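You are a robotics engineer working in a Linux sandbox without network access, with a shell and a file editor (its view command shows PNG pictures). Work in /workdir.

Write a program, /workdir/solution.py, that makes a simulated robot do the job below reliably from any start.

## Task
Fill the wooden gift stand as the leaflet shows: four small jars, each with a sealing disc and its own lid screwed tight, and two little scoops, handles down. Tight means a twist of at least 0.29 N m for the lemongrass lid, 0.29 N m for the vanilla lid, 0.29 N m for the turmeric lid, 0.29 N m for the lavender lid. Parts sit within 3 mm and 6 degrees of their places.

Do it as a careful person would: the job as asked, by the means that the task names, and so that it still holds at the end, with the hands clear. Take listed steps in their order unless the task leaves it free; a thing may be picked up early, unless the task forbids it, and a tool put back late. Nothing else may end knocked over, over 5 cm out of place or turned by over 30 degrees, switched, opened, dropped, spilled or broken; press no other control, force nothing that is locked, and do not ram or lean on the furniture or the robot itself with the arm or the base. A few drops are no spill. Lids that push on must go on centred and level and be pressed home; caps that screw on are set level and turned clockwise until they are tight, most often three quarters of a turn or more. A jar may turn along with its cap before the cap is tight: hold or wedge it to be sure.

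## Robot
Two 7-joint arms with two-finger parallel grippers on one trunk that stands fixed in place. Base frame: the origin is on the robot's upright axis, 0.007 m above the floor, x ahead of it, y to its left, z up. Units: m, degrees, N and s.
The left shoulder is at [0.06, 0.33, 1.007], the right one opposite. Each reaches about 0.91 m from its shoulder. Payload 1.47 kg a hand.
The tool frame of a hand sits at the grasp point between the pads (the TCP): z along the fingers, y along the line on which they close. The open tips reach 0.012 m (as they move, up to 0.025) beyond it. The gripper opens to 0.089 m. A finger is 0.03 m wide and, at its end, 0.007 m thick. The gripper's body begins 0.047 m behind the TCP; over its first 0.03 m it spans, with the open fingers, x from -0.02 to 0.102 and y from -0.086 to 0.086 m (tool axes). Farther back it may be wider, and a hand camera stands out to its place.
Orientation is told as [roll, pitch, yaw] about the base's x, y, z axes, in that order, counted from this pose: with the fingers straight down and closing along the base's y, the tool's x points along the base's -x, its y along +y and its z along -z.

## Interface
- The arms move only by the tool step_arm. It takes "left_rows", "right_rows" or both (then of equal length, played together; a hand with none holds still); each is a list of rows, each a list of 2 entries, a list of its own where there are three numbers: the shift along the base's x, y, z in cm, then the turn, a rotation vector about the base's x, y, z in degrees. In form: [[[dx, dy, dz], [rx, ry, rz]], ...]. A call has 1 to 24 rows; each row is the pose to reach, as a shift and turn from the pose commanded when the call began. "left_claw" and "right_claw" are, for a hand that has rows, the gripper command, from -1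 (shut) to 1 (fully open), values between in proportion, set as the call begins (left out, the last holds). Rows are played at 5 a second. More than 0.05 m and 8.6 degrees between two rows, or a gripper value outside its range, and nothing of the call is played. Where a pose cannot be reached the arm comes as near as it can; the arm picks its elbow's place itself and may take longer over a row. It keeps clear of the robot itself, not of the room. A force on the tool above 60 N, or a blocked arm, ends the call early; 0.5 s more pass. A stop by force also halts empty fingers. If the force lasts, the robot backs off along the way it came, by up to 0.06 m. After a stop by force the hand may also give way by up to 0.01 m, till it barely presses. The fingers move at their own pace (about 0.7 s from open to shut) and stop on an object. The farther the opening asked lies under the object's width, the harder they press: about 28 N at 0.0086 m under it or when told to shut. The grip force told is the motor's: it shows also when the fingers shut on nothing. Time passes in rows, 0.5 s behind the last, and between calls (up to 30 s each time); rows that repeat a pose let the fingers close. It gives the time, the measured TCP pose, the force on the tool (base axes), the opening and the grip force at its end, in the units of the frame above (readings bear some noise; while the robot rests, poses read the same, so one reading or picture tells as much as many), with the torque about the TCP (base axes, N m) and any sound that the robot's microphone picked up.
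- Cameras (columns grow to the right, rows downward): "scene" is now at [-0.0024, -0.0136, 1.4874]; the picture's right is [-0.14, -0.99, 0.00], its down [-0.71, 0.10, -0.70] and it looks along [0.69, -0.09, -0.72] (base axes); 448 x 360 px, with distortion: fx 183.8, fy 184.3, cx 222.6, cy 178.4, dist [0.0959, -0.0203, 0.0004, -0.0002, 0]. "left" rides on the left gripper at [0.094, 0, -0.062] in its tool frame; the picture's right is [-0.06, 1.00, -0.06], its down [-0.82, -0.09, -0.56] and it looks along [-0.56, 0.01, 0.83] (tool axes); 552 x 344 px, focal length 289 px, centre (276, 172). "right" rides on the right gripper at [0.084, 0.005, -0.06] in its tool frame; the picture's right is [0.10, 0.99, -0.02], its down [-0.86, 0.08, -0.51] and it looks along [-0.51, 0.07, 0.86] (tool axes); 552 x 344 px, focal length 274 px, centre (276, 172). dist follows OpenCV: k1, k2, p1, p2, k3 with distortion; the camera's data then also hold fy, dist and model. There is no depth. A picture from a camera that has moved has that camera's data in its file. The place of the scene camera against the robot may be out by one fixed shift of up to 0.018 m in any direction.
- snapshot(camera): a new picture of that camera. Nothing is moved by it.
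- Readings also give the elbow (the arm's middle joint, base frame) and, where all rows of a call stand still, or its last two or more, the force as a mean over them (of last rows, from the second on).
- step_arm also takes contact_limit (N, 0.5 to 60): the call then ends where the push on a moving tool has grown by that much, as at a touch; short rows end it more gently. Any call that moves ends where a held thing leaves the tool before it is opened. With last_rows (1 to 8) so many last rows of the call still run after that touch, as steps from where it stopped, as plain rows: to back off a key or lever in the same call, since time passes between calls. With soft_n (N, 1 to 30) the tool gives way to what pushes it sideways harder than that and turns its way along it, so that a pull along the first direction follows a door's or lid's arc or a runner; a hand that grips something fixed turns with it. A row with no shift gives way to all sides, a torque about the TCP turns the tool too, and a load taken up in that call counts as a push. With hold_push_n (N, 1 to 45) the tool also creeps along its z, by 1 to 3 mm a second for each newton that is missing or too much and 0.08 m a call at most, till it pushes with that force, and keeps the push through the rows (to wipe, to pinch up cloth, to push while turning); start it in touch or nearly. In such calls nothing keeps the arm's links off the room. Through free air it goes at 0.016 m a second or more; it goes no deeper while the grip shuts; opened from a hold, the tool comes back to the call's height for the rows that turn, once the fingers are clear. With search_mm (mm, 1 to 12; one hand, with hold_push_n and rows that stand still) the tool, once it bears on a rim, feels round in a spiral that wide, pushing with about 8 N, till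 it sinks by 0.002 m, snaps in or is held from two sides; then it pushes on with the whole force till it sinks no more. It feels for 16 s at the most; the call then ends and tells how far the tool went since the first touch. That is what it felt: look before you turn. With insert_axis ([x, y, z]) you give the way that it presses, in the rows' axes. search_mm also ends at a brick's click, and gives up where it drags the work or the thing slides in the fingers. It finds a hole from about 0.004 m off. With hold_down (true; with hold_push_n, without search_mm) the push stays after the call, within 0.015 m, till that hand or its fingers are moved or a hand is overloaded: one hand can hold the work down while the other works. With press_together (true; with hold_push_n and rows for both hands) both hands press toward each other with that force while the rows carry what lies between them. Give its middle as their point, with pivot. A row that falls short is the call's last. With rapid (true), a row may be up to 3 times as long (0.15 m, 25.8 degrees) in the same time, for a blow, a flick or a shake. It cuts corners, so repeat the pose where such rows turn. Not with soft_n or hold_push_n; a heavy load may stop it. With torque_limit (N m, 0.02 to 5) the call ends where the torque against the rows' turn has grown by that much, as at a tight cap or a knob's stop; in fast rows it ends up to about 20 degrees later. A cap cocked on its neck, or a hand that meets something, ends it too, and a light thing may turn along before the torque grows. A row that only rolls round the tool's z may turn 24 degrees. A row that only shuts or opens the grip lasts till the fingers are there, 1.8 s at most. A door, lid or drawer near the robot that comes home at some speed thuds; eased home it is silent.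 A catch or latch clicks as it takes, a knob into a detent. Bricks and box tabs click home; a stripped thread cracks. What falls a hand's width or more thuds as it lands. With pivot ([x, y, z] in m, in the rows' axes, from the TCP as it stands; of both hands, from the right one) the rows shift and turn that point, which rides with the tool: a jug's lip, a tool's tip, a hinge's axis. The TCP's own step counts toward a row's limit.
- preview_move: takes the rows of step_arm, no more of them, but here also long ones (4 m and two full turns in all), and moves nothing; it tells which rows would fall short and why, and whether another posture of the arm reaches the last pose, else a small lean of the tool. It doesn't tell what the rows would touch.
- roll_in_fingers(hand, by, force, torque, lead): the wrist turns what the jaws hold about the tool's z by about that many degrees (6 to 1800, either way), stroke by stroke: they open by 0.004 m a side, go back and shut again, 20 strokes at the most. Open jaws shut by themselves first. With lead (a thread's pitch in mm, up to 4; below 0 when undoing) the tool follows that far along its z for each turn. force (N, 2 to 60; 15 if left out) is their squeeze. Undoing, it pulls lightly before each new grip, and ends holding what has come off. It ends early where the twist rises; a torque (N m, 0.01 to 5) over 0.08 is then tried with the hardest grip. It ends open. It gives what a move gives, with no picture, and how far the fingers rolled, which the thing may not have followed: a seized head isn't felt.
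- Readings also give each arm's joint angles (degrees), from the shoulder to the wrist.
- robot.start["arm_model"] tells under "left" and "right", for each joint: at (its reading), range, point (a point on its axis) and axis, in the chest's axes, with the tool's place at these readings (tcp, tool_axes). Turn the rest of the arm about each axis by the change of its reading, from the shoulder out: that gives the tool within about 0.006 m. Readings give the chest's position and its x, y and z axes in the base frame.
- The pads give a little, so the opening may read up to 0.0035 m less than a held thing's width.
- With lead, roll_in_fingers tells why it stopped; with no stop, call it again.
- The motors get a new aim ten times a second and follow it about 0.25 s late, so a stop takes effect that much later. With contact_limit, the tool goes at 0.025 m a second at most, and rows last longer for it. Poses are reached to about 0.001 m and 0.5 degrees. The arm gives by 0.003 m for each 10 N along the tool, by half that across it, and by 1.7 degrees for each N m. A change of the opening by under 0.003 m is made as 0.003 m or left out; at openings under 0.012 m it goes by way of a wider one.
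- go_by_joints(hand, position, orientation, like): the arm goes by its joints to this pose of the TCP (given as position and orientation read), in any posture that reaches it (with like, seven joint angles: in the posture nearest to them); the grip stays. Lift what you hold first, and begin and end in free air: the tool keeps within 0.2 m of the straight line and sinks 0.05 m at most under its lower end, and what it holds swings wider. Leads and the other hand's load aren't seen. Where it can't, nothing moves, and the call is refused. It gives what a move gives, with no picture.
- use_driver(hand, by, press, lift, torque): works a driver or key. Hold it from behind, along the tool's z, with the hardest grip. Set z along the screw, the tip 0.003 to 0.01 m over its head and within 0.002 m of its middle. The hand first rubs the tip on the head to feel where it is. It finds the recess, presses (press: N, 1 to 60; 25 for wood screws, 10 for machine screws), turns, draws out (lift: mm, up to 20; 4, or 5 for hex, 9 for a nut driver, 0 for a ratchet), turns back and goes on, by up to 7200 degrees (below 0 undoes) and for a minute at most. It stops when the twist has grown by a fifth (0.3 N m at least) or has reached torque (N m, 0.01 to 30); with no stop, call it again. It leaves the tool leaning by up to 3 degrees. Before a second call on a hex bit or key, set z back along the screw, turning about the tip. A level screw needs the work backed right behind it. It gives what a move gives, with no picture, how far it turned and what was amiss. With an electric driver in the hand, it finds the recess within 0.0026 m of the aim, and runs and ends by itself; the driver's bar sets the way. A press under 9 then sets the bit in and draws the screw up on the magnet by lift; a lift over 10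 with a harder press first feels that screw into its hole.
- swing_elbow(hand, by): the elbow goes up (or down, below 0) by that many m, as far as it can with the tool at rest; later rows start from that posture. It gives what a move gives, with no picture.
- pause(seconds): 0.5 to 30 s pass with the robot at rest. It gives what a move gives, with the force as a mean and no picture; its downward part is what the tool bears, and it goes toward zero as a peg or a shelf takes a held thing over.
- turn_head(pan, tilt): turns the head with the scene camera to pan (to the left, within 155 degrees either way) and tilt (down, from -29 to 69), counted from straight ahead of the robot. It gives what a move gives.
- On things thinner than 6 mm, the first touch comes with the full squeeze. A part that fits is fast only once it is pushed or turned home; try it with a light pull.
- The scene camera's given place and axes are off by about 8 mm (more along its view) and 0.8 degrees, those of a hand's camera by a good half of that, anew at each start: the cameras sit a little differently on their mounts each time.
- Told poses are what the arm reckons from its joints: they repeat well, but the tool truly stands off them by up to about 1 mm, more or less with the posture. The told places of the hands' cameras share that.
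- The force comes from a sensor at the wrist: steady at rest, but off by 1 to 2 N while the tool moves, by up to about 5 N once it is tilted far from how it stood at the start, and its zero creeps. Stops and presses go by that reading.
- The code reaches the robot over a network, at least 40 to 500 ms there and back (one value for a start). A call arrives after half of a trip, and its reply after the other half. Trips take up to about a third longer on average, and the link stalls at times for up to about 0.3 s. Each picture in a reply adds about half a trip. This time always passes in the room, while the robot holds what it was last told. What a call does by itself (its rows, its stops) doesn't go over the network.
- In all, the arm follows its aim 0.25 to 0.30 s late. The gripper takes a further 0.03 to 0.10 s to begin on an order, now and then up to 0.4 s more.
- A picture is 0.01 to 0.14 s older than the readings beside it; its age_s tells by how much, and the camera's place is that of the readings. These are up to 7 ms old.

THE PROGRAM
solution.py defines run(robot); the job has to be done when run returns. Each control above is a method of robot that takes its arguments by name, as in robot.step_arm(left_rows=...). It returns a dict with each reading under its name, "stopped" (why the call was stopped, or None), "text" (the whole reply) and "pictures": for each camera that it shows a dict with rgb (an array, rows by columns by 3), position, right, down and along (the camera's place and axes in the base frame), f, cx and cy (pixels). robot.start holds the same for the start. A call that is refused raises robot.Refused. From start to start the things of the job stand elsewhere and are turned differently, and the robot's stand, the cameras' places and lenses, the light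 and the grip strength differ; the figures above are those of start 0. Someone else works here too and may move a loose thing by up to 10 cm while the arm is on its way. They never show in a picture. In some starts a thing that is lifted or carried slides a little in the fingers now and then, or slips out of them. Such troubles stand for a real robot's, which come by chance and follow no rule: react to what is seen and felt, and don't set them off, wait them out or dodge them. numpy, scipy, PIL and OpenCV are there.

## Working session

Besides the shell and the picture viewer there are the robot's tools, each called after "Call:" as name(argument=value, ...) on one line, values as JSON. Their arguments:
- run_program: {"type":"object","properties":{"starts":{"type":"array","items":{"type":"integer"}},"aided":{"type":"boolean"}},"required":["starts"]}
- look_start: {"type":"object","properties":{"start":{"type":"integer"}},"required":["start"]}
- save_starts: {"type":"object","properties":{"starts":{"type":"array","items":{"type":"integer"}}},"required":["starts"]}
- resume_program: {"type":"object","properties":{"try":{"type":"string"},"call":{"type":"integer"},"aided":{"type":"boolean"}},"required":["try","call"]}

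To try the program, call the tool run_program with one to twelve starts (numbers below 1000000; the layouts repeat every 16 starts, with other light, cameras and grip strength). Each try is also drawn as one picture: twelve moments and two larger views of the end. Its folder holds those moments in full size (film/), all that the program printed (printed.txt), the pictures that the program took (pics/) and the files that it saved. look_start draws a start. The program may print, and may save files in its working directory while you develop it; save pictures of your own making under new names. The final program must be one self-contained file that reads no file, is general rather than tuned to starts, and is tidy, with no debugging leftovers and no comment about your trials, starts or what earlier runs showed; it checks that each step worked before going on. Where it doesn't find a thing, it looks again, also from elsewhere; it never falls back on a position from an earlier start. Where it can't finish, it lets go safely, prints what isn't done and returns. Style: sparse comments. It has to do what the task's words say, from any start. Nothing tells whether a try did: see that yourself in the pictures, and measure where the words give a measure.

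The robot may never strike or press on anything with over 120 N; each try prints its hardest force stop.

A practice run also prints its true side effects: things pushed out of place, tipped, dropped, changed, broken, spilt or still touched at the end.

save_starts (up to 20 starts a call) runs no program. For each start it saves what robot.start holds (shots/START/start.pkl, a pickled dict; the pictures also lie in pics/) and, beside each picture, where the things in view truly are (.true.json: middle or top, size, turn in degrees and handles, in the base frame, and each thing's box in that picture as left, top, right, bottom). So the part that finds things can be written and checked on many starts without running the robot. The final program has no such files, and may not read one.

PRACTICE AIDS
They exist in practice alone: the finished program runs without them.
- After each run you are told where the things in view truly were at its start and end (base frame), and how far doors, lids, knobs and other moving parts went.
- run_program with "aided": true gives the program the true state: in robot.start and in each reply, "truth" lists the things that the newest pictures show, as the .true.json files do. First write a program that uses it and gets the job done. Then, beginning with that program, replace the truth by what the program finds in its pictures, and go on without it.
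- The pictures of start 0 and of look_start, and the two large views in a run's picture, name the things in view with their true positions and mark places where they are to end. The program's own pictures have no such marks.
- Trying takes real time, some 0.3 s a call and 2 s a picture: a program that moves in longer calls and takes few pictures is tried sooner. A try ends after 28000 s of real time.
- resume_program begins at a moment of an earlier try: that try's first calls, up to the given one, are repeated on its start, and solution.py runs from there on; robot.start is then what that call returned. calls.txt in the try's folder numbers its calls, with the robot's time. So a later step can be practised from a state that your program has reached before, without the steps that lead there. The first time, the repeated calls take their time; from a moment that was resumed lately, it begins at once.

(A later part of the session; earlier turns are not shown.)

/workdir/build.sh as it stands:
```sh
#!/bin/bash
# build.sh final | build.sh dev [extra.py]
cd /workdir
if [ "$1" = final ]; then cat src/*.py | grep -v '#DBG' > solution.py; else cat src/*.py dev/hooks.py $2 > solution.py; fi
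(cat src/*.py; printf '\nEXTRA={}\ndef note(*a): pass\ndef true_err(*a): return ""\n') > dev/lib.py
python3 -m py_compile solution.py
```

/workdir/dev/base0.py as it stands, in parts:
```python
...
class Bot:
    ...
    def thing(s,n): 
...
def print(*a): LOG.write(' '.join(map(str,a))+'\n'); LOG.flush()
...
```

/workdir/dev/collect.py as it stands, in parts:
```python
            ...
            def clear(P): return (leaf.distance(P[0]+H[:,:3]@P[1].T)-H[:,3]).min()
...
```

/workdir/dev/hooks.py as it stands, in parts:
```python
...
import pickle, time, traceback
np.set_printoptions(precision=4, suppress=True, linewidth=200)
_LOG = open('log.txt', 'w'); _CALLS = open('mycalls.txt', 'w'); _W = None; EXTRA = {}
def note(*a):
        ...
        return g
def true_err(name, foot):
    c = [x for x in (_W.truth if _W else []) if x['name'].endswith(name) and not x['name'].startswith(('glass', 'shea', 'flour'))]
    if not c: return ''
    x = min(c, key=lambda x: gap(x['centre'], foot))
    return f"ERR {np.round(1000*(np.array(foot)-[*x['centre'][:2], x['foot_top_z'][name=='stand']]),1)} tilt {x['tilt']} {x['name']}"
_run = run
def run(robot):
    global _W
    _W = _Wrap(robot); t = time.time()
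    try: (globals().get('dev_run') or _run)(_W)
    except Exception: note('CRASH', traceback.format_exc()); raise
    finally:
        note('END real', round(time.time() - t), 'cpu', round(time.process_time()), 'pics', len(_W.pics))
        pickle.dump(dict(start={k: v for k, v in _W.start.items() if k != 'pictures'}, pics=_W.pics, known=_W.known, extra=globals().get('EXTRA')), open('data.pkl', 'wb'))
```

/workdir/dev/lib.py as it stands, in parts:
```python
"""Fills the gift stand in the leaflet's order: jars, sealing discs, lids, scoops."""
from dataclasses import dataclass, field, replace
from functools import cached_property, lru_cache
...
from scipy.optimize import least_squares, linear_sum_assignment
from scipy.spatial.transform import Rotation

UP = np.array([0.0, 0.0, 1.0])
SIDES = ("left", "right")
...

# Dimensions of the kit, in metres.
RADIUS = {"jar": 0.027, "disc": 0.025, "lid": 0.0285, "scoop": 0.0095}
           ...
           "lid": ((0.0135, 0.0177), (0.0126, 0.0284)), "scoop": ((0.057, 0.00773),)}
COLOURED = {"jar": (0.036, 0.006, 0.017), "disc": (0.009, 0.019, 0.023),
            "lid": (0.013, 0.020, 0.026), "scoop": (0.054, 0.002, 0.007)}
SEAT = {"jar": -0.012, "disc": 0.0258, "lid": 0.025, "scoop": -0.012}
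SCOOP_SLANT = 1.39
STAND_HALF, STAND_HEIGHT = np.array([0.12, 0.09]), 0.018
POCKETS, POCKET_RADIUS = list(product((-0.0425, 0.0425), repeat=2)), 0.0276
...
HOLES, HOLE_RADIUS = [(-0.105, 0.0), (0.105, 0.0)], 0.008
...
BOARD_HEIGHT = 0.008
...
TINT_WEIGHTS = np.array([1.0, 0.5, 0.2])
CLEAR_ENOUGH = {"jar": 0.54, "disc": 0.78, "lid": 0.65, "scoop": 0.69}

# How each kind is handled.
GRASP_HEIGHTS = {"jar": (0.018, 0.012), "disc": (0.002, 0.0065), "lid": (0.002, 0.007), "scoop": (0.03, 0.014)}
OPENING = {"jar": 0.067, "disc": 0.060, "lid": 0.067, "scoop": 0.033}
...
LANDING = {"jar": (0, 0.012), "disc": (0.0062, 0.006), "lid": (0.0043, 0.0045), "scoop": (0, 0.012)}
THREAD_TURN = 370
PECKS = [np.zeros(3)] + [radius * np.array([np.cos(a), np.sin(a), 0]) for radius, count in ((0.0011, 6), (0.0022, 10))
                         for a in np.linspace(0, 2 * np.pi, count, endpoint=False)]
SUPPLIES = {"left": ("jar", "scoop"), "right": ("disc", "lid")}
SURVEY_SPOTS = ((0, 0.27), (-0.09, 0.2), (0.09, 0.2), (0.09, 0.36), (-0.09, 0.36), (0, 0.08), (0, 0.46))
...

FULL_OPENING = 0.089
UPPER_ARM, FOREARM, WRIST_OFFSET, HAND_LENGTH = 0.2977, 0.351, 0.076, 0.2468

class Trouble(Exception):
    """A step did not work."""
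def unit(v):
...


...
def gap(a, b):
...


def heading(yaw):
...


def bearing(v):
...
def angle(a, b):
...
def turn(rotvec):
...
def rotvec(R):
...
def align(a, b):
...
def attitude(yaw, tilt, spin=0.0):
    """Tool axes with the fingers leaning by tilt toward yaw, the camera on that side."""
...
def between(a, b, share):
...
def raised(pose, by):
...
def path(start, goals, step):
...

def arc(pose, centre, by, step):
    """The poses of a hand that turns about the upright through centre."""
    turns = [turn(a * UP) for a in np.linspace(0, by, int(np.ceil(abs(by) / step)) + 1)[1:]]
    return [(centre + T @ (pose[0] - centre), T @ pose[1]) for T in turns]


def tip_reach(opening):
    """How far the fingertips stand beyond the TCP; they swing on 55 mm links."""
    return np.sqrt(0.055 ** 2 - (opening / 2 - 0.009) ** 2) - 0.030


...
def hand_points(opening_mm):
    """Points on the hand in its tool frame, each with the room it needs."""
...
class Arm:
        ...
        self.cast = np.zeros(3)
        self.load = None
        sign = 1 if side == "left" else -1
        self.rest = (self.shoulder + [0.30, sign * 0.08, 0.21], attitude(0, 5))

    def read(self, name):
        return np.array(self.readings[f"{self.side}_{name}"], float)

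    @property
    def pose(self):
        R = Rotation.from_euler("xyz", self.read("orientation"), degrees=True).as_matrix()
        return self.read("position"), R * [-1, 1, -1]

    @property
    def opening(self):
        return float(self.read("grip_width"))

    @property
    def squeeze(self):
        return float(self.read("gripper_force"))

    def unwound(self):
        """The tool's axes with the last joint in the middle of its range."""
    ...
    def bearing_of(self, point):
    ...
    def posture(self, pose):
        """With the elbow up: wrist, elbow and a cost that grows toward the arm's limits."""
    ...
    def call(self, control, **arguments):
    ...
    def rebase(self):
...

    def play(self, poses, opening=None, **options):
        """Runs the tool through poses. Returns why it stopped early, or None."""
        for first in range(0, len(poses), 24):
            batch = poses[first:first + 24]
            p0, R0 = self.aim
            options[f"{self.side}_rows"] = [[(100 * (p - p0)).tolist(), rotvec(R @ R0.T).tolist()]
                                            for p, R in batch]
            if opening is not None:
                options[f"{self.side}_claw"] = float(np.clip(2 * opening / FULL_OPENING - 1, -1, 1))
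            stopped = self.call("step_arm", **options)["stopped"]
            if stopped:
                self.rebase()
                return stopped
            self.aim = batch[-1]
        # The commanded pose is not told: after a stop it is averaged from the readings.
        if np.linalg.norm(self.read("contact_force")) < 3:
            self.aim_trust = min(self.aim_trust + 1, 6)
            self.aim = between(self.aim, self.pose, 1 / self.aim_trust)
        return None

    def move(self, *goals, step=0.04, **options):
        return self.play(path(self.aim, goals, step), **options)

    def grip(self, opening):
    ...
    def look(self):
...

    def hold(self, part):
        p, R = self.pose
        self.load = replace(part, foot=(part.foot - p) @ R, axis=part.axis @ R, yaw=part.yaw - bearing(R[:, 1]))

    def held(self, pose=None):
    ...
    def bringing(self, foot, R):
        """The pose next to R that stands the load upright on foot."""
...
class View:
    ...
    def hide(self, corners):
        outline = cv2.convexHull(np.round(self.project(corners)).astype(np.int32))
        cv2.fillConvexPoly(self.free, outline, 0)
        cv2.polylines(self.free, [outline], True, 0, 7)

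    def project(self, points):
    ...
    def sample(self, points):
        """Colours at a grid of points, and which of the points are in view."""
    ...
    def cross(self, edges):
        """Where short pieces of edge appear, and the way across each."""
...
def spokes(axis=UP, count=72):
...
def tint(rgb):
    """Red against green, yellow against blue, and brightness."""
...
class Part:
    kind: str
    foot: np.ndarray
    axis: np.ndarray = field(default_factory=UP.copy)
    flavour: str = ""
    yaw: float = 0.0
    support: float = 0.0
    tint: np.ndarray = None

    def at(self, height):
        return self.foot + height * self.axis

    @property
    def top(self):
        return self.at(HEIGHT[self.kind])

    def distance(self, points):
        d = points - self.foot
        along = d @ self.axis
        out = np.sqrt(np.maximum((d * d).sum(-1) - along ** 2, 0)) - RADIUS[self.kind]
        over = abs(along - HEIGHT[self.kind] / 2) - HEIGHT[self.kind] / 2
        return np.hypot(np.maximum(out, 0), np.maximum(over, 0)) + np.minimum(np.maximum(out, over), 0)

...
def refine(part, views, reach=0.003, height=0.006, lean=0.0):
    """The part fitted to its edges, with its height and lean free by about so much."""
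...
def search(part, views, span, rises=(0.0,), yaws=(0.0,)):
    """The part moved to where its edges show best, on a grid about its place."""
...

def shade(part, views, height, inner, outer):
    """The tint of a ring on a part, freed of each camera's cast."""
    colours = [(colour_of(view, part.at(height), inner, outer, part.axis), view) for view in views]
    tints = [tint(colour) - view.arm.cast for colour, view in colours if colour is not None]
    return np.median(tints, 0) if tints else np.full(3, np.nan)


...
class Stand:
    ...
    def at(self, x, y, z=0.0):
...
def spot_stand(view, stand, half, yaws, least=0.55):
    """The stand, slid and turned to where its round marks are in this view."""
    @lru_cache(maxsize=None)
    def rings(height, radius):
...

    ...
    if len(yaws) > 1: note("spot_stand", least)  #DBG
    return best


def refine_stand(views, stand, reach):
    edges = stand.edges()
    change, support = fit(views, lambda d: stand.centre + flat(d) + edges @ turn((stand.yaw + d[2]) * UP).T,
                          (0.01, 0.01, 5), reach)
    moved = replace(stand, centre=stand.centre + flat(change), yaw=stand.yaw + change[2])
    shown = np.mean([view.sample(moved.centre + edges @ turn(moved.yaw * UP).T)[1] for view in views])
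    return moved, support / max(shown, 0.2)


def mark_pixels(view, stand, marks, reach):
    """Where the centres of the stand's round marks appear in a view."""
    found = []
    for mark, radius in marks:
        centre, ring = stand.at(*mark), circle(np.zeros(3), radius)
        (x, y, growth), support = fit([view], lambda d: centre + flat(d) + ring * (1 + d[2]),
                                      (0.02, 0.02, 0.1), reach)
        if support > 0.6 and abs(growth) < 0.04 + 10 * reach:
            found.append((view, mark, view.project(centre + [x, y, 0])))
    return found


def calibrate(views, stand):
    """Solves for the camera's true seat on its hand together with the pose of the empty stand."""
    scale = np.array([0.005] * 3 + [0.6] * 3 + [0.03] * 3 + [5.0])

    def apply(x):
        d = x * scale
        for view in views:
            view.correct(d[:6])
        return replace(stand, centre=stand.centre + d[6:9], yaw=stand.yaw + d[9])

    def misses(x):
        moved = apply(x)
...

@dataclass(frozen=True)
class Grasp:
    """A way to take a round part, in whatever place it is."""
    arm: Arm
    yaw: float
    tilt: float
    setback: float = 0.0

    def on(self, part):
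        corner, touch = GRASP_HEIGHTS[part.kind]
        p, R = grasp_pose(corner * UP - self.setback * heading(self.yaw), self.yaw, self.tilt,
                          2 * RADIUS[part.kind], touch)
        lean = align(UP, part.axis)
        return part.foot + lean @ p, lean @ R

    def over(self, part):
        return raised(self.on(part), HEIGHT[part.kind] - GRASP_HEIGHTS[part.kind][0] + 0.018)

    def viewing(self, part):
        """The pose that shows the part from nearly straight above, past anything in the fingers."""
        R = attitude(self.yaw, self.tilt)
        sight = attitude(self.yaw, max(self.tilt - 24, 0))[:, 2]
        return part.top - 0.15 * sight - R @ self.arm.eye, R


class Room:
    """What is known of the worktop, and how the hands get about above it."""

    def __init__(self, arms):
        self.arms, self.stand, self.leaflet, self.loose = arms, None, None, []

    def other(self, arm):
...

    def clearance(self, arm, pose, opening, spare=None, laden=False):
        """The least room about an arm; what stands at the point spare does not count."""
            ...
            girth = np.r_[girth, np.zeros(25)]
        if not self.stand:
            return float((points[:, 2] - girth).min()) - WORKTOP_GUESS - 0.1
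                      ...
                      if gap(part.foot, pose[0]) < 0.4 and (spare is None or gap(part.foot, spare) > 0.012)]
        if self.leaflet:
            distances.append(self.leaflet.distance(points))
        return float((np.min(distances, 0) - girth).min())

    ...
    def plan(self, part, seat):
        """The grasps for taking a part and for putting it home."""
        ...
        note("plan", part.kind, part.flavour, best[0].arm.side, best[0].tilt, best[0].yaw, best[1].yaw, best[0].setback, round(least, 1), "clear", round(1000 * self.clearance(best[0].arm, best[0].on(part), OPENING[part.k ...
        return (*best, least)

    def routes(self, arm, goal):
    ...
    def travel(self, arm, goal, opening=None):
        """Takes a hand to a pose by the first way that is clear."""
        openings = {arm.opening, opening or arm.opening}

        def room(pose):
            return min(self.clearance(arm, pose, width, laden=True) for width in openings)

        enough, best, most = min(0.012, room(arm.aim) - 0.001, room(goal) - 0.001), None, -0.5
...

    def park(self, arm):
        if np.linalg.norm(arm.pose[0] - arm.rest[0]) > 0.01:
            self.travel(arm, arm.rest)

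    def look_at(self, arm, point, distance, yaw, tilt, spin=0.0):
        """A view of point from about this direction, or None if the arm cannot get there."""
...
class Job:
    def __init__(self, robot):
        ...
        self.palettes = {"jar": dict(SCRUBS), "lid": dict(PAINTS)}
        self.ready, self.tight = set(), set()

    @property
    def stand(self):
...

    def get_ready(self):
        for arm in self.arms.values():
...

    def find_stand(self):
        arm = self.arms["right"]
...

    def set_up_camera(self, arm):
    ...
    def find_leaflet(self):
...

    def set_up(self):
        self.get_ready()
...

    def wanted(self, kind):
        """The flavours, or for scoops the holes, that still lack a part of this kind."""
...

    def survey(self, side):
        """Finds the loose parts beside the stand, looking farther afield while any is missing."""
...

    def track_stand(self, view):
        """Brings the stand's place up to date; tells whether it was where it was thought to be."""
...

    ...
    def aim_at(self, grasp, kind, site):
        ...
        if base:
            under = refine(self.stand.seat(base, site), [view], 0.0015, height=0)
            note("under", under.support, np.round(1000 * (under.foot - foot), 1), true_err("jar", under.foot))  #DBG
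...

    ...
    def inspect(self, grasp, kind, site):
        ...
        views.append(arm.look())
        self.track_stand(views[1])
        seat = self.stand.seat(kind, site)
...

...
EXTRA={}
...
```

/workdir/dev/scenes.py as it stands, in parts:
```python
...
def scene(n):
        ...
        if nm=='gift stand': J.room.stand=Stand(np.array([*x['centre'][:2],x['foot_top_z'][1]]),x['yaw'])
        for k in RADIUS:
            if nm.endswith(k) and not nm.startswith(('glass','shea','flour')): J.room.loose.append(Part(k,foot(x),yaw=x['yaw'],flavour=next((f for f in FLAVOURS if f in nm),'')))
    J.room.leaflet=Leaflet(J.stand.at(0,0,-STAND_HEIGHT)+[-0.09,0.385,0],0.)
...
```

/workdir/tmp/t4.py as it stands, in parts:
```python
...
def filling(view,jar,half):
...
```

```bash
cd /workdir && cp -r src src_v1 && python3 - <<'E'
import re
def sub(f,a,b):
    s=open(f).read(); assert s.count(a)==1,(f,a,s.count(a)); open(f,'w').write(s.replace(a,b))
def cut(f,a,b,new):
    s=open(f).read(); i=s.index(a); j=s.index(b,i) if b else len(s); open(f,'w').write(s[:i]+new+s[j:])
A,B,C,D,E=['src/'+x+'.py' for x in('a_core','b_vision','c_things','d_room','e_job')]
sub(A,'from scipy.spatial.transform','from scipy.spatial.distance import cdist\nfrom scipy.spatial.transform')
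cut(A,'# Dimensions of the kit','SCOOP_SLANT','''
@dataclass(frozen=True, eq=False)
class Kind:
    """A sort of round part. Lengths are in metres, heights counted from its foot."""
    name: str
    radius: float
    height: float
    circles: tuple  # height and radius of the edges that show from above
    coloured: tuple  # height, inner and outer radius of the ring that gives its tint
    clear_enough: float  # the share of its edges that a picture has to show
    seat: float  # where its foot ends, above the stand's top
    grasp: tuple  # height of the pads' lowest corner, and of their middle above that
    opening: float
    squeeze: float = 0.0
    landing: float = 0.0  # how far above its seat it is let go or begins to turn
    entry: float = 0.012  # how much higher it stops when it misses the way in

    def __str__(self):
        return self.name


JAR = Kind("jar", 0.027, 0.046, ((0.0444, 0.0257), (0.034, 0.0234)), (0.036, 0.006, 0.017), 0.54,
           seat=-0.012, grasp=(0.018, 0.012), opening=0.067)
DISC = Kind("disc", 0.025, 0.0092, ((0.009, 0.0252),), (0.009, 0.019, 0.023), 0.78,
            seat=0.0258, grasp=(0.002, 0.0065), opening=0.060, squeeze=0.049, landing=0.0045, entry=0.007)
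LID = Kind("lid", 0.0285, 0.013, ((0.0135, 0.0177), (0.0126, 0.0284)), (0.013, 0.020, 0.026), 0.65,
           seat=0.025, grasp=(0.002, 0.007), opening=0.067, landing=0.0043, entry=0.0045)
CLOSED_JAR = Kind("closed jar", 0.0285, 0.050, ((0.0505, 0.0177), (0.0496, 0.0284)), (0.050, 0.020, 0.026), 0.65,
                  seat=-0.012, grasp=(0.036, 0.008), opening=0.067)
SCOOP = Kind("scoop", 0.0095, 0.070, ((0.057, 0.00773),), (0.054, 0.002, 0.007), 0.69,
             seat=-0.012, grasp=(0.03, 0.014), opening=0.033)

FILLING_HEIGHT = 0.035
''')
sub(A,'CLEAR_ENOUGH = {"jar": 0.54, "disc": 0.78, "lid": 0.65, "scoop": 0.69}\n','')
cut(A,'# How each kind is handled.','PECKS','''THREAD_TURN = 370
TIGHT_TWIST = 0.46  # N m: the 0.29 that is asked, and room for the sensors' noise
''')
sub(A,'{"left": ("jar", "scoop"), "right": ("disc", "lid")}','{"left": (JAR, SCOOP), "right": (DISC, LID)}')
cut(A,'def arc(','def tip_reach','''def arc(pose, centre, by, step, sink=0.0):
    """The poses of a hand that turns about the upright through centre."""
    shares = np.linspace(0, 1, int(np.ceil(abs(by) / step)) + 1)[1:]
    turns = [turn(by * share * UP) for share in shares]
    return [(centre + T @ (pose[0] - centre) - sink * share * UP, T @ pose[1]) for share, T in zip(shares, turns)]


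''')
sub(A,'''    @property
    def squeeze(self):
        return float(self.read("gripper_force"))
''','''    def twist(self, centre):
        """The torque on the tool about the upright through centre."""
        return (self.read("wrist_torque") + np.cross(self.pose[0] - centre, self.read("contact_force")))[2]
''')
cut(A,'    def play(self','    def move(self','''    def step(self, poses, opening, options):
        p0, R0 = self.aim
        options[f"{self.side}_rows"] = [[(100 * (p - p0)).tolist(), rotvec(R @ R0.T).tolist()] for p, R in poses]
        if opening is not None:
            options[f"{self.side}_claw"] = float(np.clip(2 * opening / FULL_OPENING - 1, -1, 1))
        stopped = self.call("step_arm", **options)["stopped"]
        self.aim = poses[-1]
        # The commanded pose is not told: after a stop it is averaged from the readings.
        if stopped:
            self.rebase()
        elif np.linalg.norm(self.read("contact_force")) < 3:
            self.aim_trust = min(self.aim_trust + 1, 6)
            self.aim = between(self.aim, self.pose, 1 / self.aim_trust)
        return stopped

    def play(self, poses, opening=None, **options):
        """Runs the tool through poses. Returns why it stopped early, or None."""
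        alarms = 0
        while poses:
            batch, poses = poses[:24], poses[24:]
            stopped = self.step(batch, opening, options)
            if not stopped:
                continue
            alarms += 1
            if "left the tool" not in stopped or alarms > 3:
                return stopped
            self.feel_load()
            reached = np.argmin([np.linalg.norm(p - self.aim[0]) + 0.1 * np.linalg.norm(R - self.aim[1])
                                 for p, R in batch])
            ahead = batch[reached:] + poses
            poses = path(self.aim, ahead[:1], 0.01) + ahead[1:]
        return None

    def feel_load(self):
        if self.load and self.opening < 2 * self.load.kind.radius - 0.009:
            lost, self.load = self.load, None
            raise Trouble(f"the {lost.kind} slipped out of the fingers")

''')
for f in (C,D):
    s=open(f).read()
    for name,attr in (('RADIUS','radius'),('HEIGHT','height'),('CIRCLES','circles'),('COLOURED','coloured'),('SEAT','seat'),('CLEAR_ENOUGH','clear_enough'),('GRASP_HEIGHTS','grasp'),('OPENING','opening')):
        s=re.sub(r'(?<![A-Z_])'+name+r'\[([a-z.]+)\]',r'\1.'+attr,s)
    for k in('jar','disc','lid','scoop'): s=s.replace(f'== "{k}"',f'is {k.upper()}').replace(f'"{k}"',k.upper())
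    open(f,'w').write(s)
sub(C,'    kind: str\n','    kind: Kind\n')
sub(C,'    tint: np.ndarray = None\n','    tint: np.ndarray = None\n    pattern: np.ndarray = None\n')
sub(C,'{JAR: vivid >= 0, DISC: vivid < 0.5, LID: vivid > 0.25, SCOOP: part.tint[1] > 0.15}[part.kind]','{DISC: vivid < 0.5, LID: vivid > 0.25, SCOOP: part.tint[1] > 0.15}.get(part.kind, True)')
sub(C,'def shade(part','''def filling(view, jar, half=0.013):
    """The fine pattern of what is in a jar, redrawn as from straight above."""
    steps = PATTERN_STEP * np.arange(-round(half / PATTERN_STEP), round(half / PATTERN_STEP) + 1)
    grid = steps[:, None, None] * heading(jar.yaw) + steps[:, None] * heading(jar.yaw + 90)
    colours, seen = view.sample(jar.at(FILLING_HEIGHT) + grid @ align(UP, jar.axis).T)
    grey = np.log(colours.sum(-1) + 20)
    return np.tanh((cv2.GaussianBlur(grey, (0, 0), 1.3) - cv2.GaussianBlur(grey, (0, 0), 5)) / 0.1) * seen


def find_pattern(view, jar, span):
    """The jar moved sideways to where its pattern shows in this view."""
    score = cv2.matchTemplate(filling(view, jar, 0.013 + span), jar.pattern, cv2.TM_CCOEFF_NORMED)
    x, y = PATTERN_STEP * (np.array(np.unravel_index(score.argmax(), score.shape)) - len(score) // 2)
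    return replace(jar, foot=jar.foot + x * heading(jar.yaw) + y * heading(jar.yaw + 90), support=score.max())


def follow(load, view):
    """Where a held part is in the fingers, or None if it does not show there."""
    slides = np.arange(-0.024, 0.0161, 0.001)
    if load.kind is JAR:
        found = max((find_pattern(view, replace(load, foot=load.at(slide)), 0.008) for slide in slides),
                    key=lambda jar: jar.support)
        note("follow", found.support, np.round(1000 * (found.foot - load.foot), 1))  #DBG
        stayed = gap(found.foot, load.foot) < 0.0015 and abs(found.foot[2] - load.foot[2]) < 0.003
        return None if found.support < 0.38 else load if stayed else found
    lean = 0 if load.kind is DISC else 4
    near = refine(search(load, [view], 0.001), [view], 0.0012, height=0.001)
    found = refine(search(load, [view], 0.008, slides), [view], 0.0012, height=0.003, lean=lean)
    note("follow", near.support, np.round(1000 * (near.foot - load.foot), 1), found.support, np.round(1000 * (found.foot - load.foot), 1), round(angle(found.axis, load.axis), 1))  #DBG
    if max(near.support, found.support) < 0.33:
        return None
    return found if found.support > near.support + 0.15 else load


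def shade(part''')
sub(A,'FILLING_HEIGHT = 0.035\n','FILLING_HEIGHT, PATTERN_STEP = 0.035, 0.0003\n')

sub(D,'class Room:','''@dataclass(frozen=True)
class Clasp:
    """A way to hold a jar's body from the side, under its lid."""
    arm: Arm
    yaw: float
    tilt: float

    def on(self, jar, back=0.0):
        R = attitude(self.yaw, self.tilt)
        return jar.at(0.014 - 0.0003 * (90 - self.tilt)) - R @ [0, 0, 0.009 + back], R


class Body:
    """A forearm and hand in a pose, as points with the room that each needs."""

    def __init__(self, arm, pose, opening, laden=False):
        wrist, elbow, self.strain = arm.posture(pose)
        hand = hand_points(round(1000 * opening))
        self.points = np.r_[pose[0] + hand[:, :3] @ pose[1].T, np.linspace(wrist, elbow, 6)]
        self.girth = np.r_[hand[:, 3], [0.065] * 6]
        if laden and arm.load:
            load = arm.held(pose)
            rim = np.r_[load.kind.radius * spokes(load.axis, 24), np.zeros((1, 3))]
            self.points = np.r_[self.points, load.at(0.01) + rim, load.at(-SPARE_HEIGHT) + rim]
            self.girth = np.r_[self.girth, np.zeros(2 * len(rim))]

    def distance(self, points):
        return (cdist(points, self.points) - self.girth).min(1)


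class Room:''')
sub(A,'FULL_OPENING = 0.089\n','SPARE_HEIGHT = 0.012  # kept free under whatever is carried\nFULL_OPENING, CLASP_OPENING = 0.089, 0.08\n')
cut(D,'    def clearance(','        if not self.stand:','''    def clearance(self, arm, pose, opening, spare=None, laden=False, also=()):
        """The least room about an arm; what stands at the point spare does not count."""
        body = Body(arm, pose, opening, laden)
        if not np.isfinite(body.strain):
            return -1.0
        points, girth = body.points, body.girth
''')
sub(D,'''        if self.leaflet:
            distances.append(self.leaflet.distance(points))
''','''        distances += [thing.distance(points) for thing in (self.leaflet, *also) if thing]
''')
sub(D,'''        return (*best, least)
''','''        return best

    def plan_twist(self, jar):
        """A grasp on the lid, how far to lift the jar by it, and the other hand's hold on the jar."""
        options = []
        for arm, other in permutations(self.arms.values()):
            grasps = {}
            for tilt in (25, 35, 45):
                burdens = self.grasps(arm, jar, tilt)
                grasps.update({g: (burdens[g] + burdens.get(replace(g, yaw=g.yaw - TWIST_STROKE), np.inf)) / 3
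                               for g in burdens})
            for lift, tilt, veer in product((0.035, 0.06, 0.08, 0.1, 0.13), (70, 80, 90), range(-90, 91, 15)):
                clasp, lifted = Clasp(other, other.bearing_of(jar.foot) + veer, tilt), replace(jar, foot=jar.at(lift))
                cost = 50 * lift + sum(self.cost(other, clasp.on(lifted, back), CLASP_OPENING, jar.foot)
                                       for back in (0, 0.035, 0.07)) / 2
                options += [(cost + burden, grasp, lift, clasp) for grasp, burden in grasps.items()
                            if abs(grasp.yaw - TWIST_STROKE / 2 - clasp.yaw) > 90]
        best, least = None, 60
        for cost, grasp, lift, clasp in sorted(options, key=lambda option: option[0]):
            if cost >= least:
                break
            lifted = replace(jar, foot=jar.at(lift))
            holder = Body(clasp.arm, clasp.on(lifted), CLASP_OPENING)
            bulk = holder.girth > 0
            for turned in (grasp, replace(grasp, yaw=grasp.yaw - TWIST_STROKE)):
                turner = Body(grasp.arm, turned.on(lifted), jar.kind.opening)
                apart = (turner.distance(holder.points[bulk]) - holder.girth[bulk]).min()
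                cost += turner.strain / 2 + (max(0.036 - apart, 0) / 0.008) ** 2
            if cost < least:
                best, least = (grasp, lift, clasp), cost
        if not best:
            raise Trouble("there is no room for both hands at the jar")
        note("twistplan", best[0].arm.side, best[0].tilt, best[0].yaw, best[1], best[2].tilt, round(best[2].yaw), round(least, 1))  #DBG
        return best
''')
sub(A,'THREAD_TURN = 370\n','THREAD_TURN, TWIST_STROKE = 370, 30\n')
sub(D,'''        openings = {arm.opening, opening or arm.opening}

        def room(pose):
            return min(self.clearance(arm, pose, width, laden=True) for width in openings)
''','''        openings, other = {arm.opening, opening or arm.opening}, self.other(arm)
        also = [] if other.resting else [Body(other, other.aim, other.opening, laden=True)]

        def room(pose):
            return min(self.clearance(arm, pose, width, laden=True, also=also) for width in openings)
''')
sub(D,'''        if np.linalg.norm(arm.pose[0] - arm.rest[0]) > 0.01:
''','''        if not arm.resting:
''')
sub(A,'''    def twist(self''','''    @property
    def resting(self):
        return np.linalg.norm(self.pose[0] - self.rest[0]) < 0.01

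    def twist(self''')

s=open(E).read()
for name,attr in (('RADIUS','radius'),('OPENING','opening'),('SQUEEZE','squeeze')):
    s=re.sub(r'(?<![A-Z_])'+name+r'\[([a-z.]+)\]',r'\1.'+attr,s)
for k in('jar','disc','lid','scoop'): s=s.replace(f'== "{k}"',f'is {k.upper()}').replace(f'"{k}"',k.upper())
open(E,'w').write(s)
cut(E,'    def set_up(self):','    def wanted','''    def look_round(self):
        """Finds the stand and all loose parts, setting up the cameras the first time."""
        self.clear_hands()
        if len(self.ready) == len(SIDES):
            self.find_stand_again(self.arms["right"])
        else:
            self.find_stand()
        for side in ("right", "left"):
            if side not in self.ready:
                self.set_up_camera(self.arms[side])
                self.ready.add(side)
        if not self.room.leaflet:
            self.clear_hands()
            self.find_leaflet()
        for side in ("right", "left"):
            self.survey(side)

''')
cut(E,'    def get_ready(self):','    def find_stand','''    def clear_hands(self):
        for arm in self.arms.values():
            if self.stand:
                self.room.park(arm)
                continue
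            p, R = arm.pose
            p = np.r_[p[:2], max(p[2], arm.rest[0][2])]
            if arm.move((p, R), (p, arm.unwound()), arm.rest, opening=FULL_OPENING):
                raise Trouble("a hand was stopped on its way to rest")

''')
sub(E,'self.ready, self.tight = set(), set()\n','self.ready, self.tight = set(), set()\n        self.unsure = True\n')
cut(E,'    def track_stand(self',None,'''    def find_stand_again(self, arm):
        known = self.stand
        for ahead, aside in ((0, 0), (0, 0.08), (0, -0.08), (0.06, 0), (-0.06, 0)):
            view = self.room.look_at(arm, known.centre + [ahead - 0.04, aside, 0], 0.33, 0, 30)
            found = view and spot_stand(view, known, 0.27, known.yaw + np.arange(-60, 61, 1.5), 0.45)
            if found:
                stand, support = refine_stand([view], found, 0.004)
                note("refound", support, true_err("stand", stand.centre))  #DBG
                if support > 0.55:
                    self.room.stand = stand
                    return
        raise Trouble("the stand is no longer to be seen")

    def track_stand(self, view):
        """Brings the stand's place up to date; tells whether it was where it was thought to be."""
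        for part in self.stand.parts():
            view.hide(part.outline())
        stand, support = refine_stand([view], self.stand, 0.004)
        note("track", support, np.round(1000 * (stand.centre - self.stand.centre), 1), round(stand.yaw - self.stand.yaw, 1), true_err("stand", stand.centre))  #DBG
        if support > 0.55:
            self.room.stand = stand
        else:
            self.find_stand_again(view.arm)
        return support > 0.55

    # Taking and putting

    def measure(self, part, views):
        """A part, fitted closely and set on the surface that bears it."""
        levels = self.stand.table + np.array([0, BOARD_HEIGHT, STAND_HEIGHT])
        if part.kind is CLOSED_JAR:
            levels = np.array([self.stand.centre[2] + JAR.seat])
        if part.kind not in (JAR, SCOOP):
            free = refine(part, views, lean=8)
            level = levels[abs(levels - free.foot[2]).argmin()]
            if angle(free.axis, UP) > 4 or abs(level - free.foot[2]) > 0.0025:
                return free
            part, levels = replace(free, foot=free.top - part.kind.height * UP), [level]
        tries = [search(replace(part, foot=np.r_[part.foot[:2], level], axis=UP), views, 0.004) for level in levels]
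        tries = [refine(guess, views, 0.0015, height=0) for guess in tries]
        if part.kind is JAR:
            tries = [replace(jar, pattern=filling(views[1], jar)) for jar in tries]
            return max(tries, key=lambda jar: jar.support + find_pattern(views[0], jar, 0.0012).support)
        return max(tries, key=lambda part: part.support)

    def check_load(self, arm):
        """Brings the load's place in the fingers up to date; returns the view past it."""
        arm.feel_load()
        view, load = arm.look(), arm.held()
        seen = follow(load, view)
        if not seen:
            raise Trouble(f"the {load.kind} is not in the fingers as it should be")
        arm.hold(seen)
        note("load", load.kind, true_err(load.kind, arm.held().foot))  #DBG
        view.hide(seen.outline())
        return view

    def take(self, part, grasp):
        """Closes the fingers on a part, and returns it as it stood."""
        arm, kind = grasp.arm, part.kind
        self.room.park(self.room.other(arm))
        self.room.travel(arm, grasp.viewing(part), kind.opening)
        views = [arm.look()]
        near = refine(search(part, views, 0.005), views, 0.002, height=0, lean=4 * (kind in (DISC, LID)))
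        if near.support < 0.45:
            note("near", near.support, true_err(kind, near.foot))  #DBG
            raise Trouble(f"the {kind} is no longer where it was")
        self.room.travel(arm, grasp.over(replace(near, axis=UP)))
        views.append(arm.look())
        exact = self.measure(near, views)
        note("take", kind, near.support, exact.support, round(angle(exact.axis, UP), 1), true_err(kind, exact.foot))  #DBG
        if exact.support < 0.5:
            raise Trouble(f"the {kind} does not lie still")
        arm.move(grasp.over(exact))
        if not arm.move(grasp.on(exact), step=0.005, contact_limit=4):
            arm.grip(kind.squeeze)
            if abs(arm.opening - 2 * kind.radius) < 0.004:
                arm.hold(exact)
                return exact
        self.let_go(grasp, exact)
        raise Trouble(f"the fingers did not get hold of the {kind}")

    def lift(self, arm, height):
        arm.move(raised(arm.aim, height), step=0.005)
        return self.check_load(arm)

    def aim_at(self, grasp, kind, site):
        """Looks at a site past the load, and returns where the load's foot belongs."""
        arm, base = grasp.arm, {DISC: JAR, LID: DISC}.get(kind)
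        for _ in range(3):
            under = self.stand.seat(base, site) if base else Part(DISC, self.stand.at(*site))
            poses = [raised(grasp.viewing(under), lift) for lift in np.arange(0, 0.1, 0.005)]
            self.room.travel(arm, max(poses, key=lambda pose: min(
                self.room.clearance(arm, pose, arm.opening, laden=True), 0.012)))
            if self.track_stand(self.check_load(arm)):
                break
        else:
            raise Trouble("the stand does not stay in place")
        foot = self.stand.seat(kind, site).foot
        if base:
            under = refine(self.stand.seat(base, site), [self.check_load(arm)], 0.0015, height=0)
            note("under", under.support, np.round(1000 * (under.foot - foot)[:2], 1), true_err(JAR, under.foot))  #DBG
            if under.support < 0.45:
                raise Trouble(f"the {base} is not in its place")
            foot[:2] = under.foot[:2]
        return foot

    def lower(self, arm, foot, R, entry):
        """Sets the load down on foot, feeling round for the way in while it stands on a rim."""
        for shift in PECKS:
            home = arm.bringing(foot + shift, R)
            arm.move(raised(home, arm.aim[0][2] - home[0][2]))
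            arm.move(raised(home, -0.006), step=0.002, contact_limit=3)
            short = arm.held().foot[2] - foot[2]
            note("lower", np.round(1000 * shift[:2], 1), round(1000 * short, 1), true_err(arm.load.kind, arm.held().foot))  #DBG
            if short < entry / 2:
                return
            self.lift(arm, 0.004)
        raise Trouble(f"the {arm.load.kind} did not go home")

    def let_go(self, grasp, part):
        arm = grasp.arm
        arm.load = None
        arm.grip(part.kind.opening)
        arm.move(raised(arm.aim, max(grasp.over(part)[0][2] - arm.aim[0][2], 0.005)), step=0.008)

    def put_back(self, grasp, part):
        arm, R = grasp.arm, attitude(grasp.yaw, grasp.tilt)
        self.room.travel(arm, arm.bringing(part.foot + 0.04 * UP, R))
        arm.move(arm.bringing(part.foot - 0.003 * UP, R), step=0.002, contact_limit=3)
        self.let_go(grasp, arm.held())

    def inspect(self, grasp, kind, site):
        """Makes sure from two views that a part is home."""
        arm = grasp.arm
        views = [arm.look()]
        self.room.travel(arm, grasp.viewing(self.stand.seat(kind, site)))
        views.append(arm.look())
        self.track_stand(copy(views[1]))
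        seat = self.stand.seat(kind, site)
        rough = search(seat, views, 0.003, (-0.002, 0, 0.002, 0.004), range(0, 360, 15) if kind is SCOOP else [0])
        part = refine(rough, views, 0.002, lean=0 if kind in (JAR, SCOOP) else 5)
        note("inspect", kind, part.support, np.round(1000 * (part.top - seat.top), 1), round(angle(part.axis, UP), 1), true_err(kind, part.foot))  #DBG

    def put(self, grasp, site):
        arm, kind = grasp.arm, grasp.arm.load.kind
        foot, R = self.aim_at(grasp, kind, site) + kind.landing * UP, attitude(grasp.yaw, grasp.tilt)
        self.room.travel(arm, arm.bringing(foot + (kind.entry + SPARE_HEIGHT + 0.008) * UP, R))
        self.check_load(arm)
        self.lower(arm, foot, R, kind.entry)
        if kind is LID:
            grasp = self.screw_down(grasp)
        self.let_go(grasp, arm.held())
        self.stand.filled.add((kind, site))
        self.inspect(grasp, kind, site)

    def fit_part(self, kind, site, flavour):
        parts = [p for p in self.room.loose if p.kind is kind and p.flavour in (flavour, "")]
        if not parts:
            raise Trouble("it is nowhere to be seen")
        part = min(parts, key=lambda part: gap(part.foot, self.stand.centre))
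        take, put = self.room.plan(part, self.stand.seat(kind, site))
        taken = self.take(part, take)
        self.room.loose.remove(part)
        try:
            self.lift(take.arm, 0.025)
            self.put(put, site)
        finally:
            if take.arm.load:
                self.put_back(take, taken)

    # Screwing

    def screw_down(self, grasp):
        """Runs the held lid down its thread, pressing so that the pocket brakes the jar."""
        arm, lid = grasp.arm, replace(grasp.arm.held(), axis=UP)
        burdens = self.room.grasps(arm, lid, grasp.tilt)
        limit = min(max(burdens.get(grasp, 0), 6), 30)
        first = last = grasp.yaw
        while first - last < 90 and burdens.get(replace(grasp, yaw=last - 10), np.inf) <= limit:
            last -= 10
        while first - last < 90 and burdens.get(replace(grasp, yaw=first + 10), np.inf) <= limit:
            first += 10
        if first == last:
            raise Trouble("there is no room to turn the lid")
        left, stroke, grasp = THREAD_TURN + 40, grasp.yaw - last, replace(grasp, yaw=last)
        while True:
            sink = LID.landing * stroke / (THREAD_TURN + 40)
            lid, left = replace(lid, foot=lid.at(-sink)), left - stroke
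            pressed = raised(arm.aim, -0.004)
            arm.play([pressed] * 3 + arc(pressed, lid.foot, -stroke, 7, sink))
            note("stroke", left, arm.read("contact_force"), arm.twist(lid.foot), true_err(LID, lid.foot), true_yaws(lid.foot))  #DBG
            arm.move(raised(arm.aim, 0.004))
            if left <= 0:
                return grasp
            stroke = min(first - last, left)
            self.grip_again(grasp, lid, stroke)

    def grip_again(self, grasp, part, back):
        """Takes a lid anew, so many degrees farther back."""
        arm, pose = grasp.arm, grasp.on(part)
        arm.load = None
        arm.grip(part.kind.opening)
        arm.play(path(arm.aim, [pose], 0.005) + arc(pose, part.foot, back, 7))
        arm.grip(part.kind.squeeze)
        if abs(arm.opening - 2 * part.kind.radius) > 0.004:
            self.let_go(grasp, part)
            raise Trouble("the fingers lost the lid")
        arm.hold(part)

    def twist(self, grasp, holder, zero):
        """Turns the lid against the other hand until both wrists feel that it is tight."""
        arm, jar = grasp.arm, replace(grasp.arm.held(), axis=UP)
        for _ in range(2 * THREAD_TURN // TWIST_STROKE):
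            turned, felt = 0, 0
            while turned < TWIST_STROKE:
                by = min(np.clip((TIGHT_TWIST - felt) / 0.04, 2, 10), TWIST_STROKE - turned)
                arm.play(arc(arm.aim, jar.foot, -by, 2), torque_limit=TIGHT_TWIST)
                arm.play([arm.aim] * 4)
                turned, felt = turned + by, (arm.twist(jar.foot) - holder.twist(jar.foot) - zero) / 2
                note("twist", turned, felt, arm.twist(jar.foot), arm.read("contact_force"), true_yaws(jar.foot))  #DBG
                if felt >= TIGHT_TWIST:
                    return replace(grasp, yaw=grasp.yaw - turned)
            self.grip_again(replace(grasp, yaw=grasp.yaw - turned), jar, turned)
        raise Trouble("the lid does not come tight")

    def twist_in_both_hands(self, grasp, clasp):
        arm, holder = grasp.arm, clasp.arm
        self.room.travel(holder, clasp.on(arm.held(), 0.07), CLASP_OPENING)
        self.check_load(arm)
        jar = arm.held()
        try:
            if holder.move(clasp.on(jar), step=0.005, contact_limit=4):
                raise Trouble("the second hand met something on its way to the jar")
            holder.play([holder.aim] * 4)
            zero = arm.twist(jar.foot) - holder.twist(jar.foot)
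            holder.grip(JAR.squeeze)
            note("clasp", holder.opening, arm.twist(jar.foot) - holder.twist(jar.foot) - zero, arm.read("contact_force"), np.round(1000 * (holder.pose[0] - clasp.on(jar)[0]), 1))  #DBG
            if abs(holder.opening - 2 * JAR.radius) > 0.004:
                raise Trouble("the jar did not come up with its lid")
            return self.twist(grasp, holder, zero)
        finally:
            holder.grip(CLASP_OPENING)
            holder.move(clasp.on(jar, 0.07), step=0.01)

    def tighten(self, site):
        """Lifts a jar by its lid just far enough for the other hand to hold it while the lid is turned."""
        seat = self.stand.seat(CLOSED_JAR, site)
        grasp, height, clasp = self.room.plan_twist(seat)
        arm, jar = grasp.arm, self.take(seat, grasp)
        try:
            self.lift(arm, 0.008)
            arm.move(arm.bringing(jar.foot + height * UP, arm.aim[1]), step=0.01)
            grasp = self.twist_in_both_hands(grasp, clasp)
            self.check_load(arm)
        finally:
            if arm.load:
                arm.move(arm.bringing(jar.foot + 0.025 * UP, arm.aim[1]), step=0.01)
                self.lower(arm, jar.foot, arm.aim[1], JAR.entry)
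                self.let_go(grasp, arm.held())
            self.room.park(clasp.arm)
        self.inspect(grasp, CLOSED_JAR, site)
        self.tight.add(site)

    # The job

    def attempt(self, name, step):
        for _ in range(TRIES):
            checkpoint(self, name)  #DBG
            try:
                if self.unsure:
                    self.look_round()
                self.unsure = False
                return step()
            except Trouble as trouble:
                note("TROUBLE", name, trouble)  #DBG
                print(f"{name}: {trouble}")
                self.unsure = True

    def work(self):
        self.attempt("looking round", lambda: None)
        for base, kind in ((None, JAR), (JAR, DISC), (DISC, LID)):
            for flavour, site in self.stand.sites.items():
                if (kind, site) not in self.stand.filled and (not base or (base, site) in self.stand.filled):
                    self.attempt(f"{flavour} {kind}", lambda: self.fit_part(kind, site, flavour))
                if (LID, site) in self.stand.filled and site not in self.tight:
                    self.attempt(f"tightening the {flavour} lid", lambda: self.tighten(site))
        for site in HOLES[::-1]:
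            if (SCOOP, site) not in self.stand.filled:
                self.attempt("scoop", lambda: self.fit_part(SCOOP, site, ""))
        self.clear_hands()


def run(robot):
    Job(robot).work()
''')
sub(A,'THREAD_TURN, TWIST','TRIES = 3\nTHREAD_TURN, TWIST')
sub(A,'from dataclasses import','from copy import copy\nfrom dataclasses import')
sub(B,'''        outline = cv2.convexHull(np.round(self.project(corners)).astype(np.int32))
''','''        outline = cv2.convexHull(np.round(self.project(corners)).astype(np.int32))
        self.free = self.free.copy()
''')
sub(C,'''    def distance(self, points):
        d = points - self.foot''','''    def outline(self):
        return np.concatenate([end + self.kind.radius * spokes(self.axis) for end in (self.foot, self.top)])

    def distance(self, points):
        d = points - self.foot''')
sub(A,'''        self.load = replace(part, foot=(part.foot - p) @ R, axis=part.axis @ R, yaw=part.yaw - bearing(R[:, 1]))
''','''        axis = unit(part.axis @ R * [1, 0, 1])
        top = (part.top - p) @ R * [1, 0, 1]
        self.load = replace(part, foot=top - part.kind.height * axis, axis=axis, yaw=part.yaw - bearing(R[:, 1]))
''')
sub(A,'''    def hold(self, part):
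''','''    def hold(self, part):
        """Notes a part as the load; the pads centre it between them."""
''')
# one picture serves both the stand and the part under the load
sub(E,'''        for part in self.stand.parts():
            view.hide(part.outline())
''','''        view = copy(view)
        for part in self.stand.parts():
            view.hide(part.outline())
''')
sub(E,'self.track_stand(copy(views[1]))','self.track_stand(views[1])')
sub(E,'''            if self.track_stand(self.check_load(arm)):
''','''            view = self.check_load(arm)
            if self.track_stand(view):
''')
sub(E,'[self.check_load(arm)], 0.0015','[view], 0.0015')

H='dev/hooks.py'
cut(H,'def true_err','_run = run','''def true_err(name, foot):
    name = str(name); name = 'jar' if name == 'closed jar' else name
    c = [x for x in (_W.truth if _W else []) if x['name'].endswith(name) and not x['name'].startswith(('glass', 'shea', 'flour'))]
    if not c: return ''
    x = min(c, key=lambda x: gap(x['centre'], foot))
    return f"ERR {np.round(1000*(np.array(foot)-[*x['centre'][:2], x['foot_top_z'][name=='stand']]),1)} t{x['tilt']} {x['name'].replace('small ','')[:4]}"
def true_yaws(foot):
    return ' '.join(f"{x['name'][-3:]}{x['yaw']:.0f}" for x in _W.truth if gap(x['centre'], foot) < .01 and x['name'][-3:] in ('jar', 'lid'))
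KINDS = dict(JAR=JAR, DISC=DISC, LID=LID, CLOSED_JAR=CLOSED_JAR, SCOOP=SCOOP)
class _P(pickle.Pickler):
    def persistent_id(s, o):
        if o is _W: return '_W'
        if isinstance(o, Kind): return next(k for k, v in KINDS.items() if v is o)
        if isinstance(o, type) and globals().get(o.__name__) is o and o.__module__ == Kind.__module__: return o.__name__
class _U(pickle.Unpickler):
    def persistent_load(s, k): return globals()[k]
def checkpoint(job, name):
    note('==', name)
    with open(f'ck_{_W.n}.pkl', 'wb') as f: _P(f).dump((job, EXTRA))
def restore(run, n):
    job, extra = _U(open(f'/workdir/runs/{run}/ck_{n}.pkl', 'rb')).load(); EXTRA.update(extra)
    _W.start = pickle.load(open(f'/workdir/runs/{run}/data.pkl', 'rb'))['start']; _W.n = n
    _W.state.update({k: v for k, v in job.arms['left'].readings.items() if k not in ('pictures', 'text')})
    return job
''')
sub(H,"note('CRASH', traceback.format_exc()); raise","note('CRASH', traceback.format_exc()); print('CRASH')")
sub(H,"np.set_printoptions(precision=4","np.set_printoptions(precision=4")
sub('build.sh','def true_err(*a): return ""\\n','def true_err(*a): return ""\\ntrue_yaws=checkpoint=true_err\\n')
sub('dev/scenes.py','''        for k in RADIUS:
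            if nm.endswith(k)''','''        for k in (JAR,DISC,LID,SCOOP):
            if nm.endswith(k.name)''')
E
./build.sh dev && cat > tmp/t1.py <<'E'
import sys,time; sys.path.insert(0,'dev')
from scenes import *
out=[]
lib.note=lambda *a: out.append(' '.join(str(x)[:5] for x in a[1:]))
for n in map(int,sys.argv[1:]):
    J=scene(n); R=J.room; S=J.stand; R.loose=[p for p in R.loose if p.kind in(SCOOP,LID)]
    S.filled={(k,s) for k in(JAR,LID) for s in POCKETS}; out.clear(); t=time.time()
    for site in POCKETS: R.plan_twist(S.seat(CLOSED_JAR,site))
    print(n,round(time.time()-t),' | '.join(out),flush=True); out.clear()
    for p in [p for p in R.loose if p.kind is SCOOP]:
        for h in HOLES:
            try: R.plan(p,S.seat(SCOOP,h))
            except Trouble as e: out.append('NONE')
    print('    ',' | '.join(out))
E
(python3 tmp/t1.py 0 2 4 6 > tmp/o1 & python3 tmp/t1.py 7 9 10 12 > tmp/o2; wait; cat tmp/o1 tmp/o2)
```

```text
0 23 left 45 -70 0.13 90 93 9.0 | left 45 -70 0.13 90 87 9.3 | left 35 -70 0.08 90 101 7.2 | left 35 -70 0.08 90 96 6.9
     scoop  left 20 -30 -40 0.0 0.1 clear 46.5 | scoop  left 20 -30 -50 0.0 0.1 clear 46.5 | scoop  left 20 -20 -40 0.0 0.1 clear 38.5 | scoop  left 20 -20 -50 0.0 0.1 clear 38.5
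2 18 left 35 -70 0.13 90 99 9.3 | left 35 -50 0.13 90 110 10.1 | left 35 -70 0.08 90 90 7.1 | right 45 90 0.13 90 -104 9.4
     scoop  right 20 0 40 0.0 0.8 clear 12.7 | scoop  right 20 0 20 0.0 0.6 clear 12.7 | scoop  right 15 0 40 0.0 1.1 clear 9.7 | scoop  right 15 0 10 0.0 0.8 clear 9.7
4 13 left 45 -60 0.13 90 99 9.2 | left 45 -60 0.13 90 81 13.0 | left 35 -50 0.08 90 109 7.0 | left 35 -50 0.08 90 91 9.2
     scoop  left 20 -10 -20 0.0 0.1 clear 31.4 | scoop  left 20 -10 -30 0.0 0.1 clear 31.4 | scoop  left 20 -10 -20 0.0 0.1 clear 36.8 | scoop  left 20 -10 -30 0.0 0.1 clear 36.8
6 15 left 35 -60 0.13 90 99 9.4 | left 45 -60 0.13 90 96 9.6 | left 35 -60 0.08 90 108 6.9 | left 45 -60 0.08 90 90 8.5
     scoop  left 20 -40 -20 0.006 2.0 clear 9.2 | scoop  left 20 -40 -30 0.006 2.0 clear 9.2 | scoop  left 20 -40 -20 0.0 5.3 clear 5.8 | scoop  left 20 -40 -30 0.0 5.3 clear 5.8
7 18 left 45 -80 0.13 90 83 9.0 | left 45 -60 0.13 90 95 11.0 | left 35 -60 0.08 90 104 6.8 | right 45 90 0.13 90 -102 11.0
     scoop  left 20 -30 -30 0.0 0.1 clear 30.8 | scoop  left 35 0 -50 0.0 1.9 clear 27.6 | scoop  right 20 30 30 0.0 0.1 clear 25.8 | scoop  right 20 30 0 0.0 0.1 clear 25.8
9 28 left 45 -60 0.13 90 105 9.2 | left 35 -60 0.13 90 100 9.4 | left 35 -70 0.08 90 98 7.3 | left 35 -70 0.08 90 93 7.2
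     scoop  left 20 -20 -30 0.0 0.1 clear 36.9 | scoop  left 20 -20 -40 0.0 0.1 clear 36.9 | scoop  left 20 -20 -30 0.0 0.1 clear 28.6 | scoop  left 20 -20 -40 0.0 0.1 clear 28.6
10 12 left 45 -70 0.13 90 97 9.5 | left 45 -50 0.1 90 94 16.1 | left 35 -50 0.08 90 105 7.1 | right 45 90 0.13 90 -84 12.0
     scoop  left 20 -30 -40 0.0 0.1 clear 27.1 | scoop  left 40 -60 -40 0.0 3.4 clear 23.3 | scoop  left 20 -20 -40 0.0 0.1 clear 21.4 | scoop  left 40 -70 -40 0.0 4.0 clear 12.4
12 13 left 45 -70 0.13 90 96 9.1 | left 45 -50 0.13 90 92 14.0 | left 35 -60 0.08 90 105 6.9 | left 45 -50 0.08 90 87 10.8
     scoop  left 20 -10 -20 0.0 0.1 clear 46.5 | scoop  left 20 -10 -30 0.0 0.1 clear 46.5 | scoop  left 20 0 -20 0.0 0.1 clear 35.2 | scoop  left 20 0 -30 0.0 0.1 clear 35.2
```

```bash
cd /workdir && sed -i 's/grasp=(0.036, 0.008)/grasp=(0.038, 0.007)/' src/a_core.py && sed -i 's/cost = 50 \* lift + sum/cost = 120 * lift + sum/; s/(0.035, 0.06, 0.08, 0.1, 0.13), (70, 80, 90)/(0.045, 0.06, 0.075, 0.09, 0.105, 0.13), (70, 80, 90)/' src/d_room.py && ./build.sh dev && (python3 tmp/t1.py 0 4 | grep -v scoop > tmp/o1 & python3 tmp/t1.py 7 10 | grep -v scoop > tmp/o2; wait; cat tmp/o1 tmp/o2)
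```

```text
0 19 left 45 -70 0.105 90 93 15.1 | left 45 -80 0.105 90 87 15.1 | left 35 -70 0.075 90 101 11.9 | left 35 -70 0.075 90 96 11.6
4 12 left 45 -60 0.105 90 99 15.2 | left 45 -60 0.105 90 81 17.8 | left 35 -50 0.075 90 109 11.7 | left 35 -50 0.075 90 91 13.8
7 16 left 45 -70 0.105 90 98 15.1 | left 45 -60 0.105 90 95 16.2 | left 35 -60 0.075 90 104 11.5 | left 35 -40 0.075 90 87 17.3
10 13 left 45 -70 0.105 90 97 15.0 | left 35 -30 0.105 90 94 21.8 | left 35 -50 0.075 90 105 11.8 | right 45 90 0.09 80 -84 20.1
```

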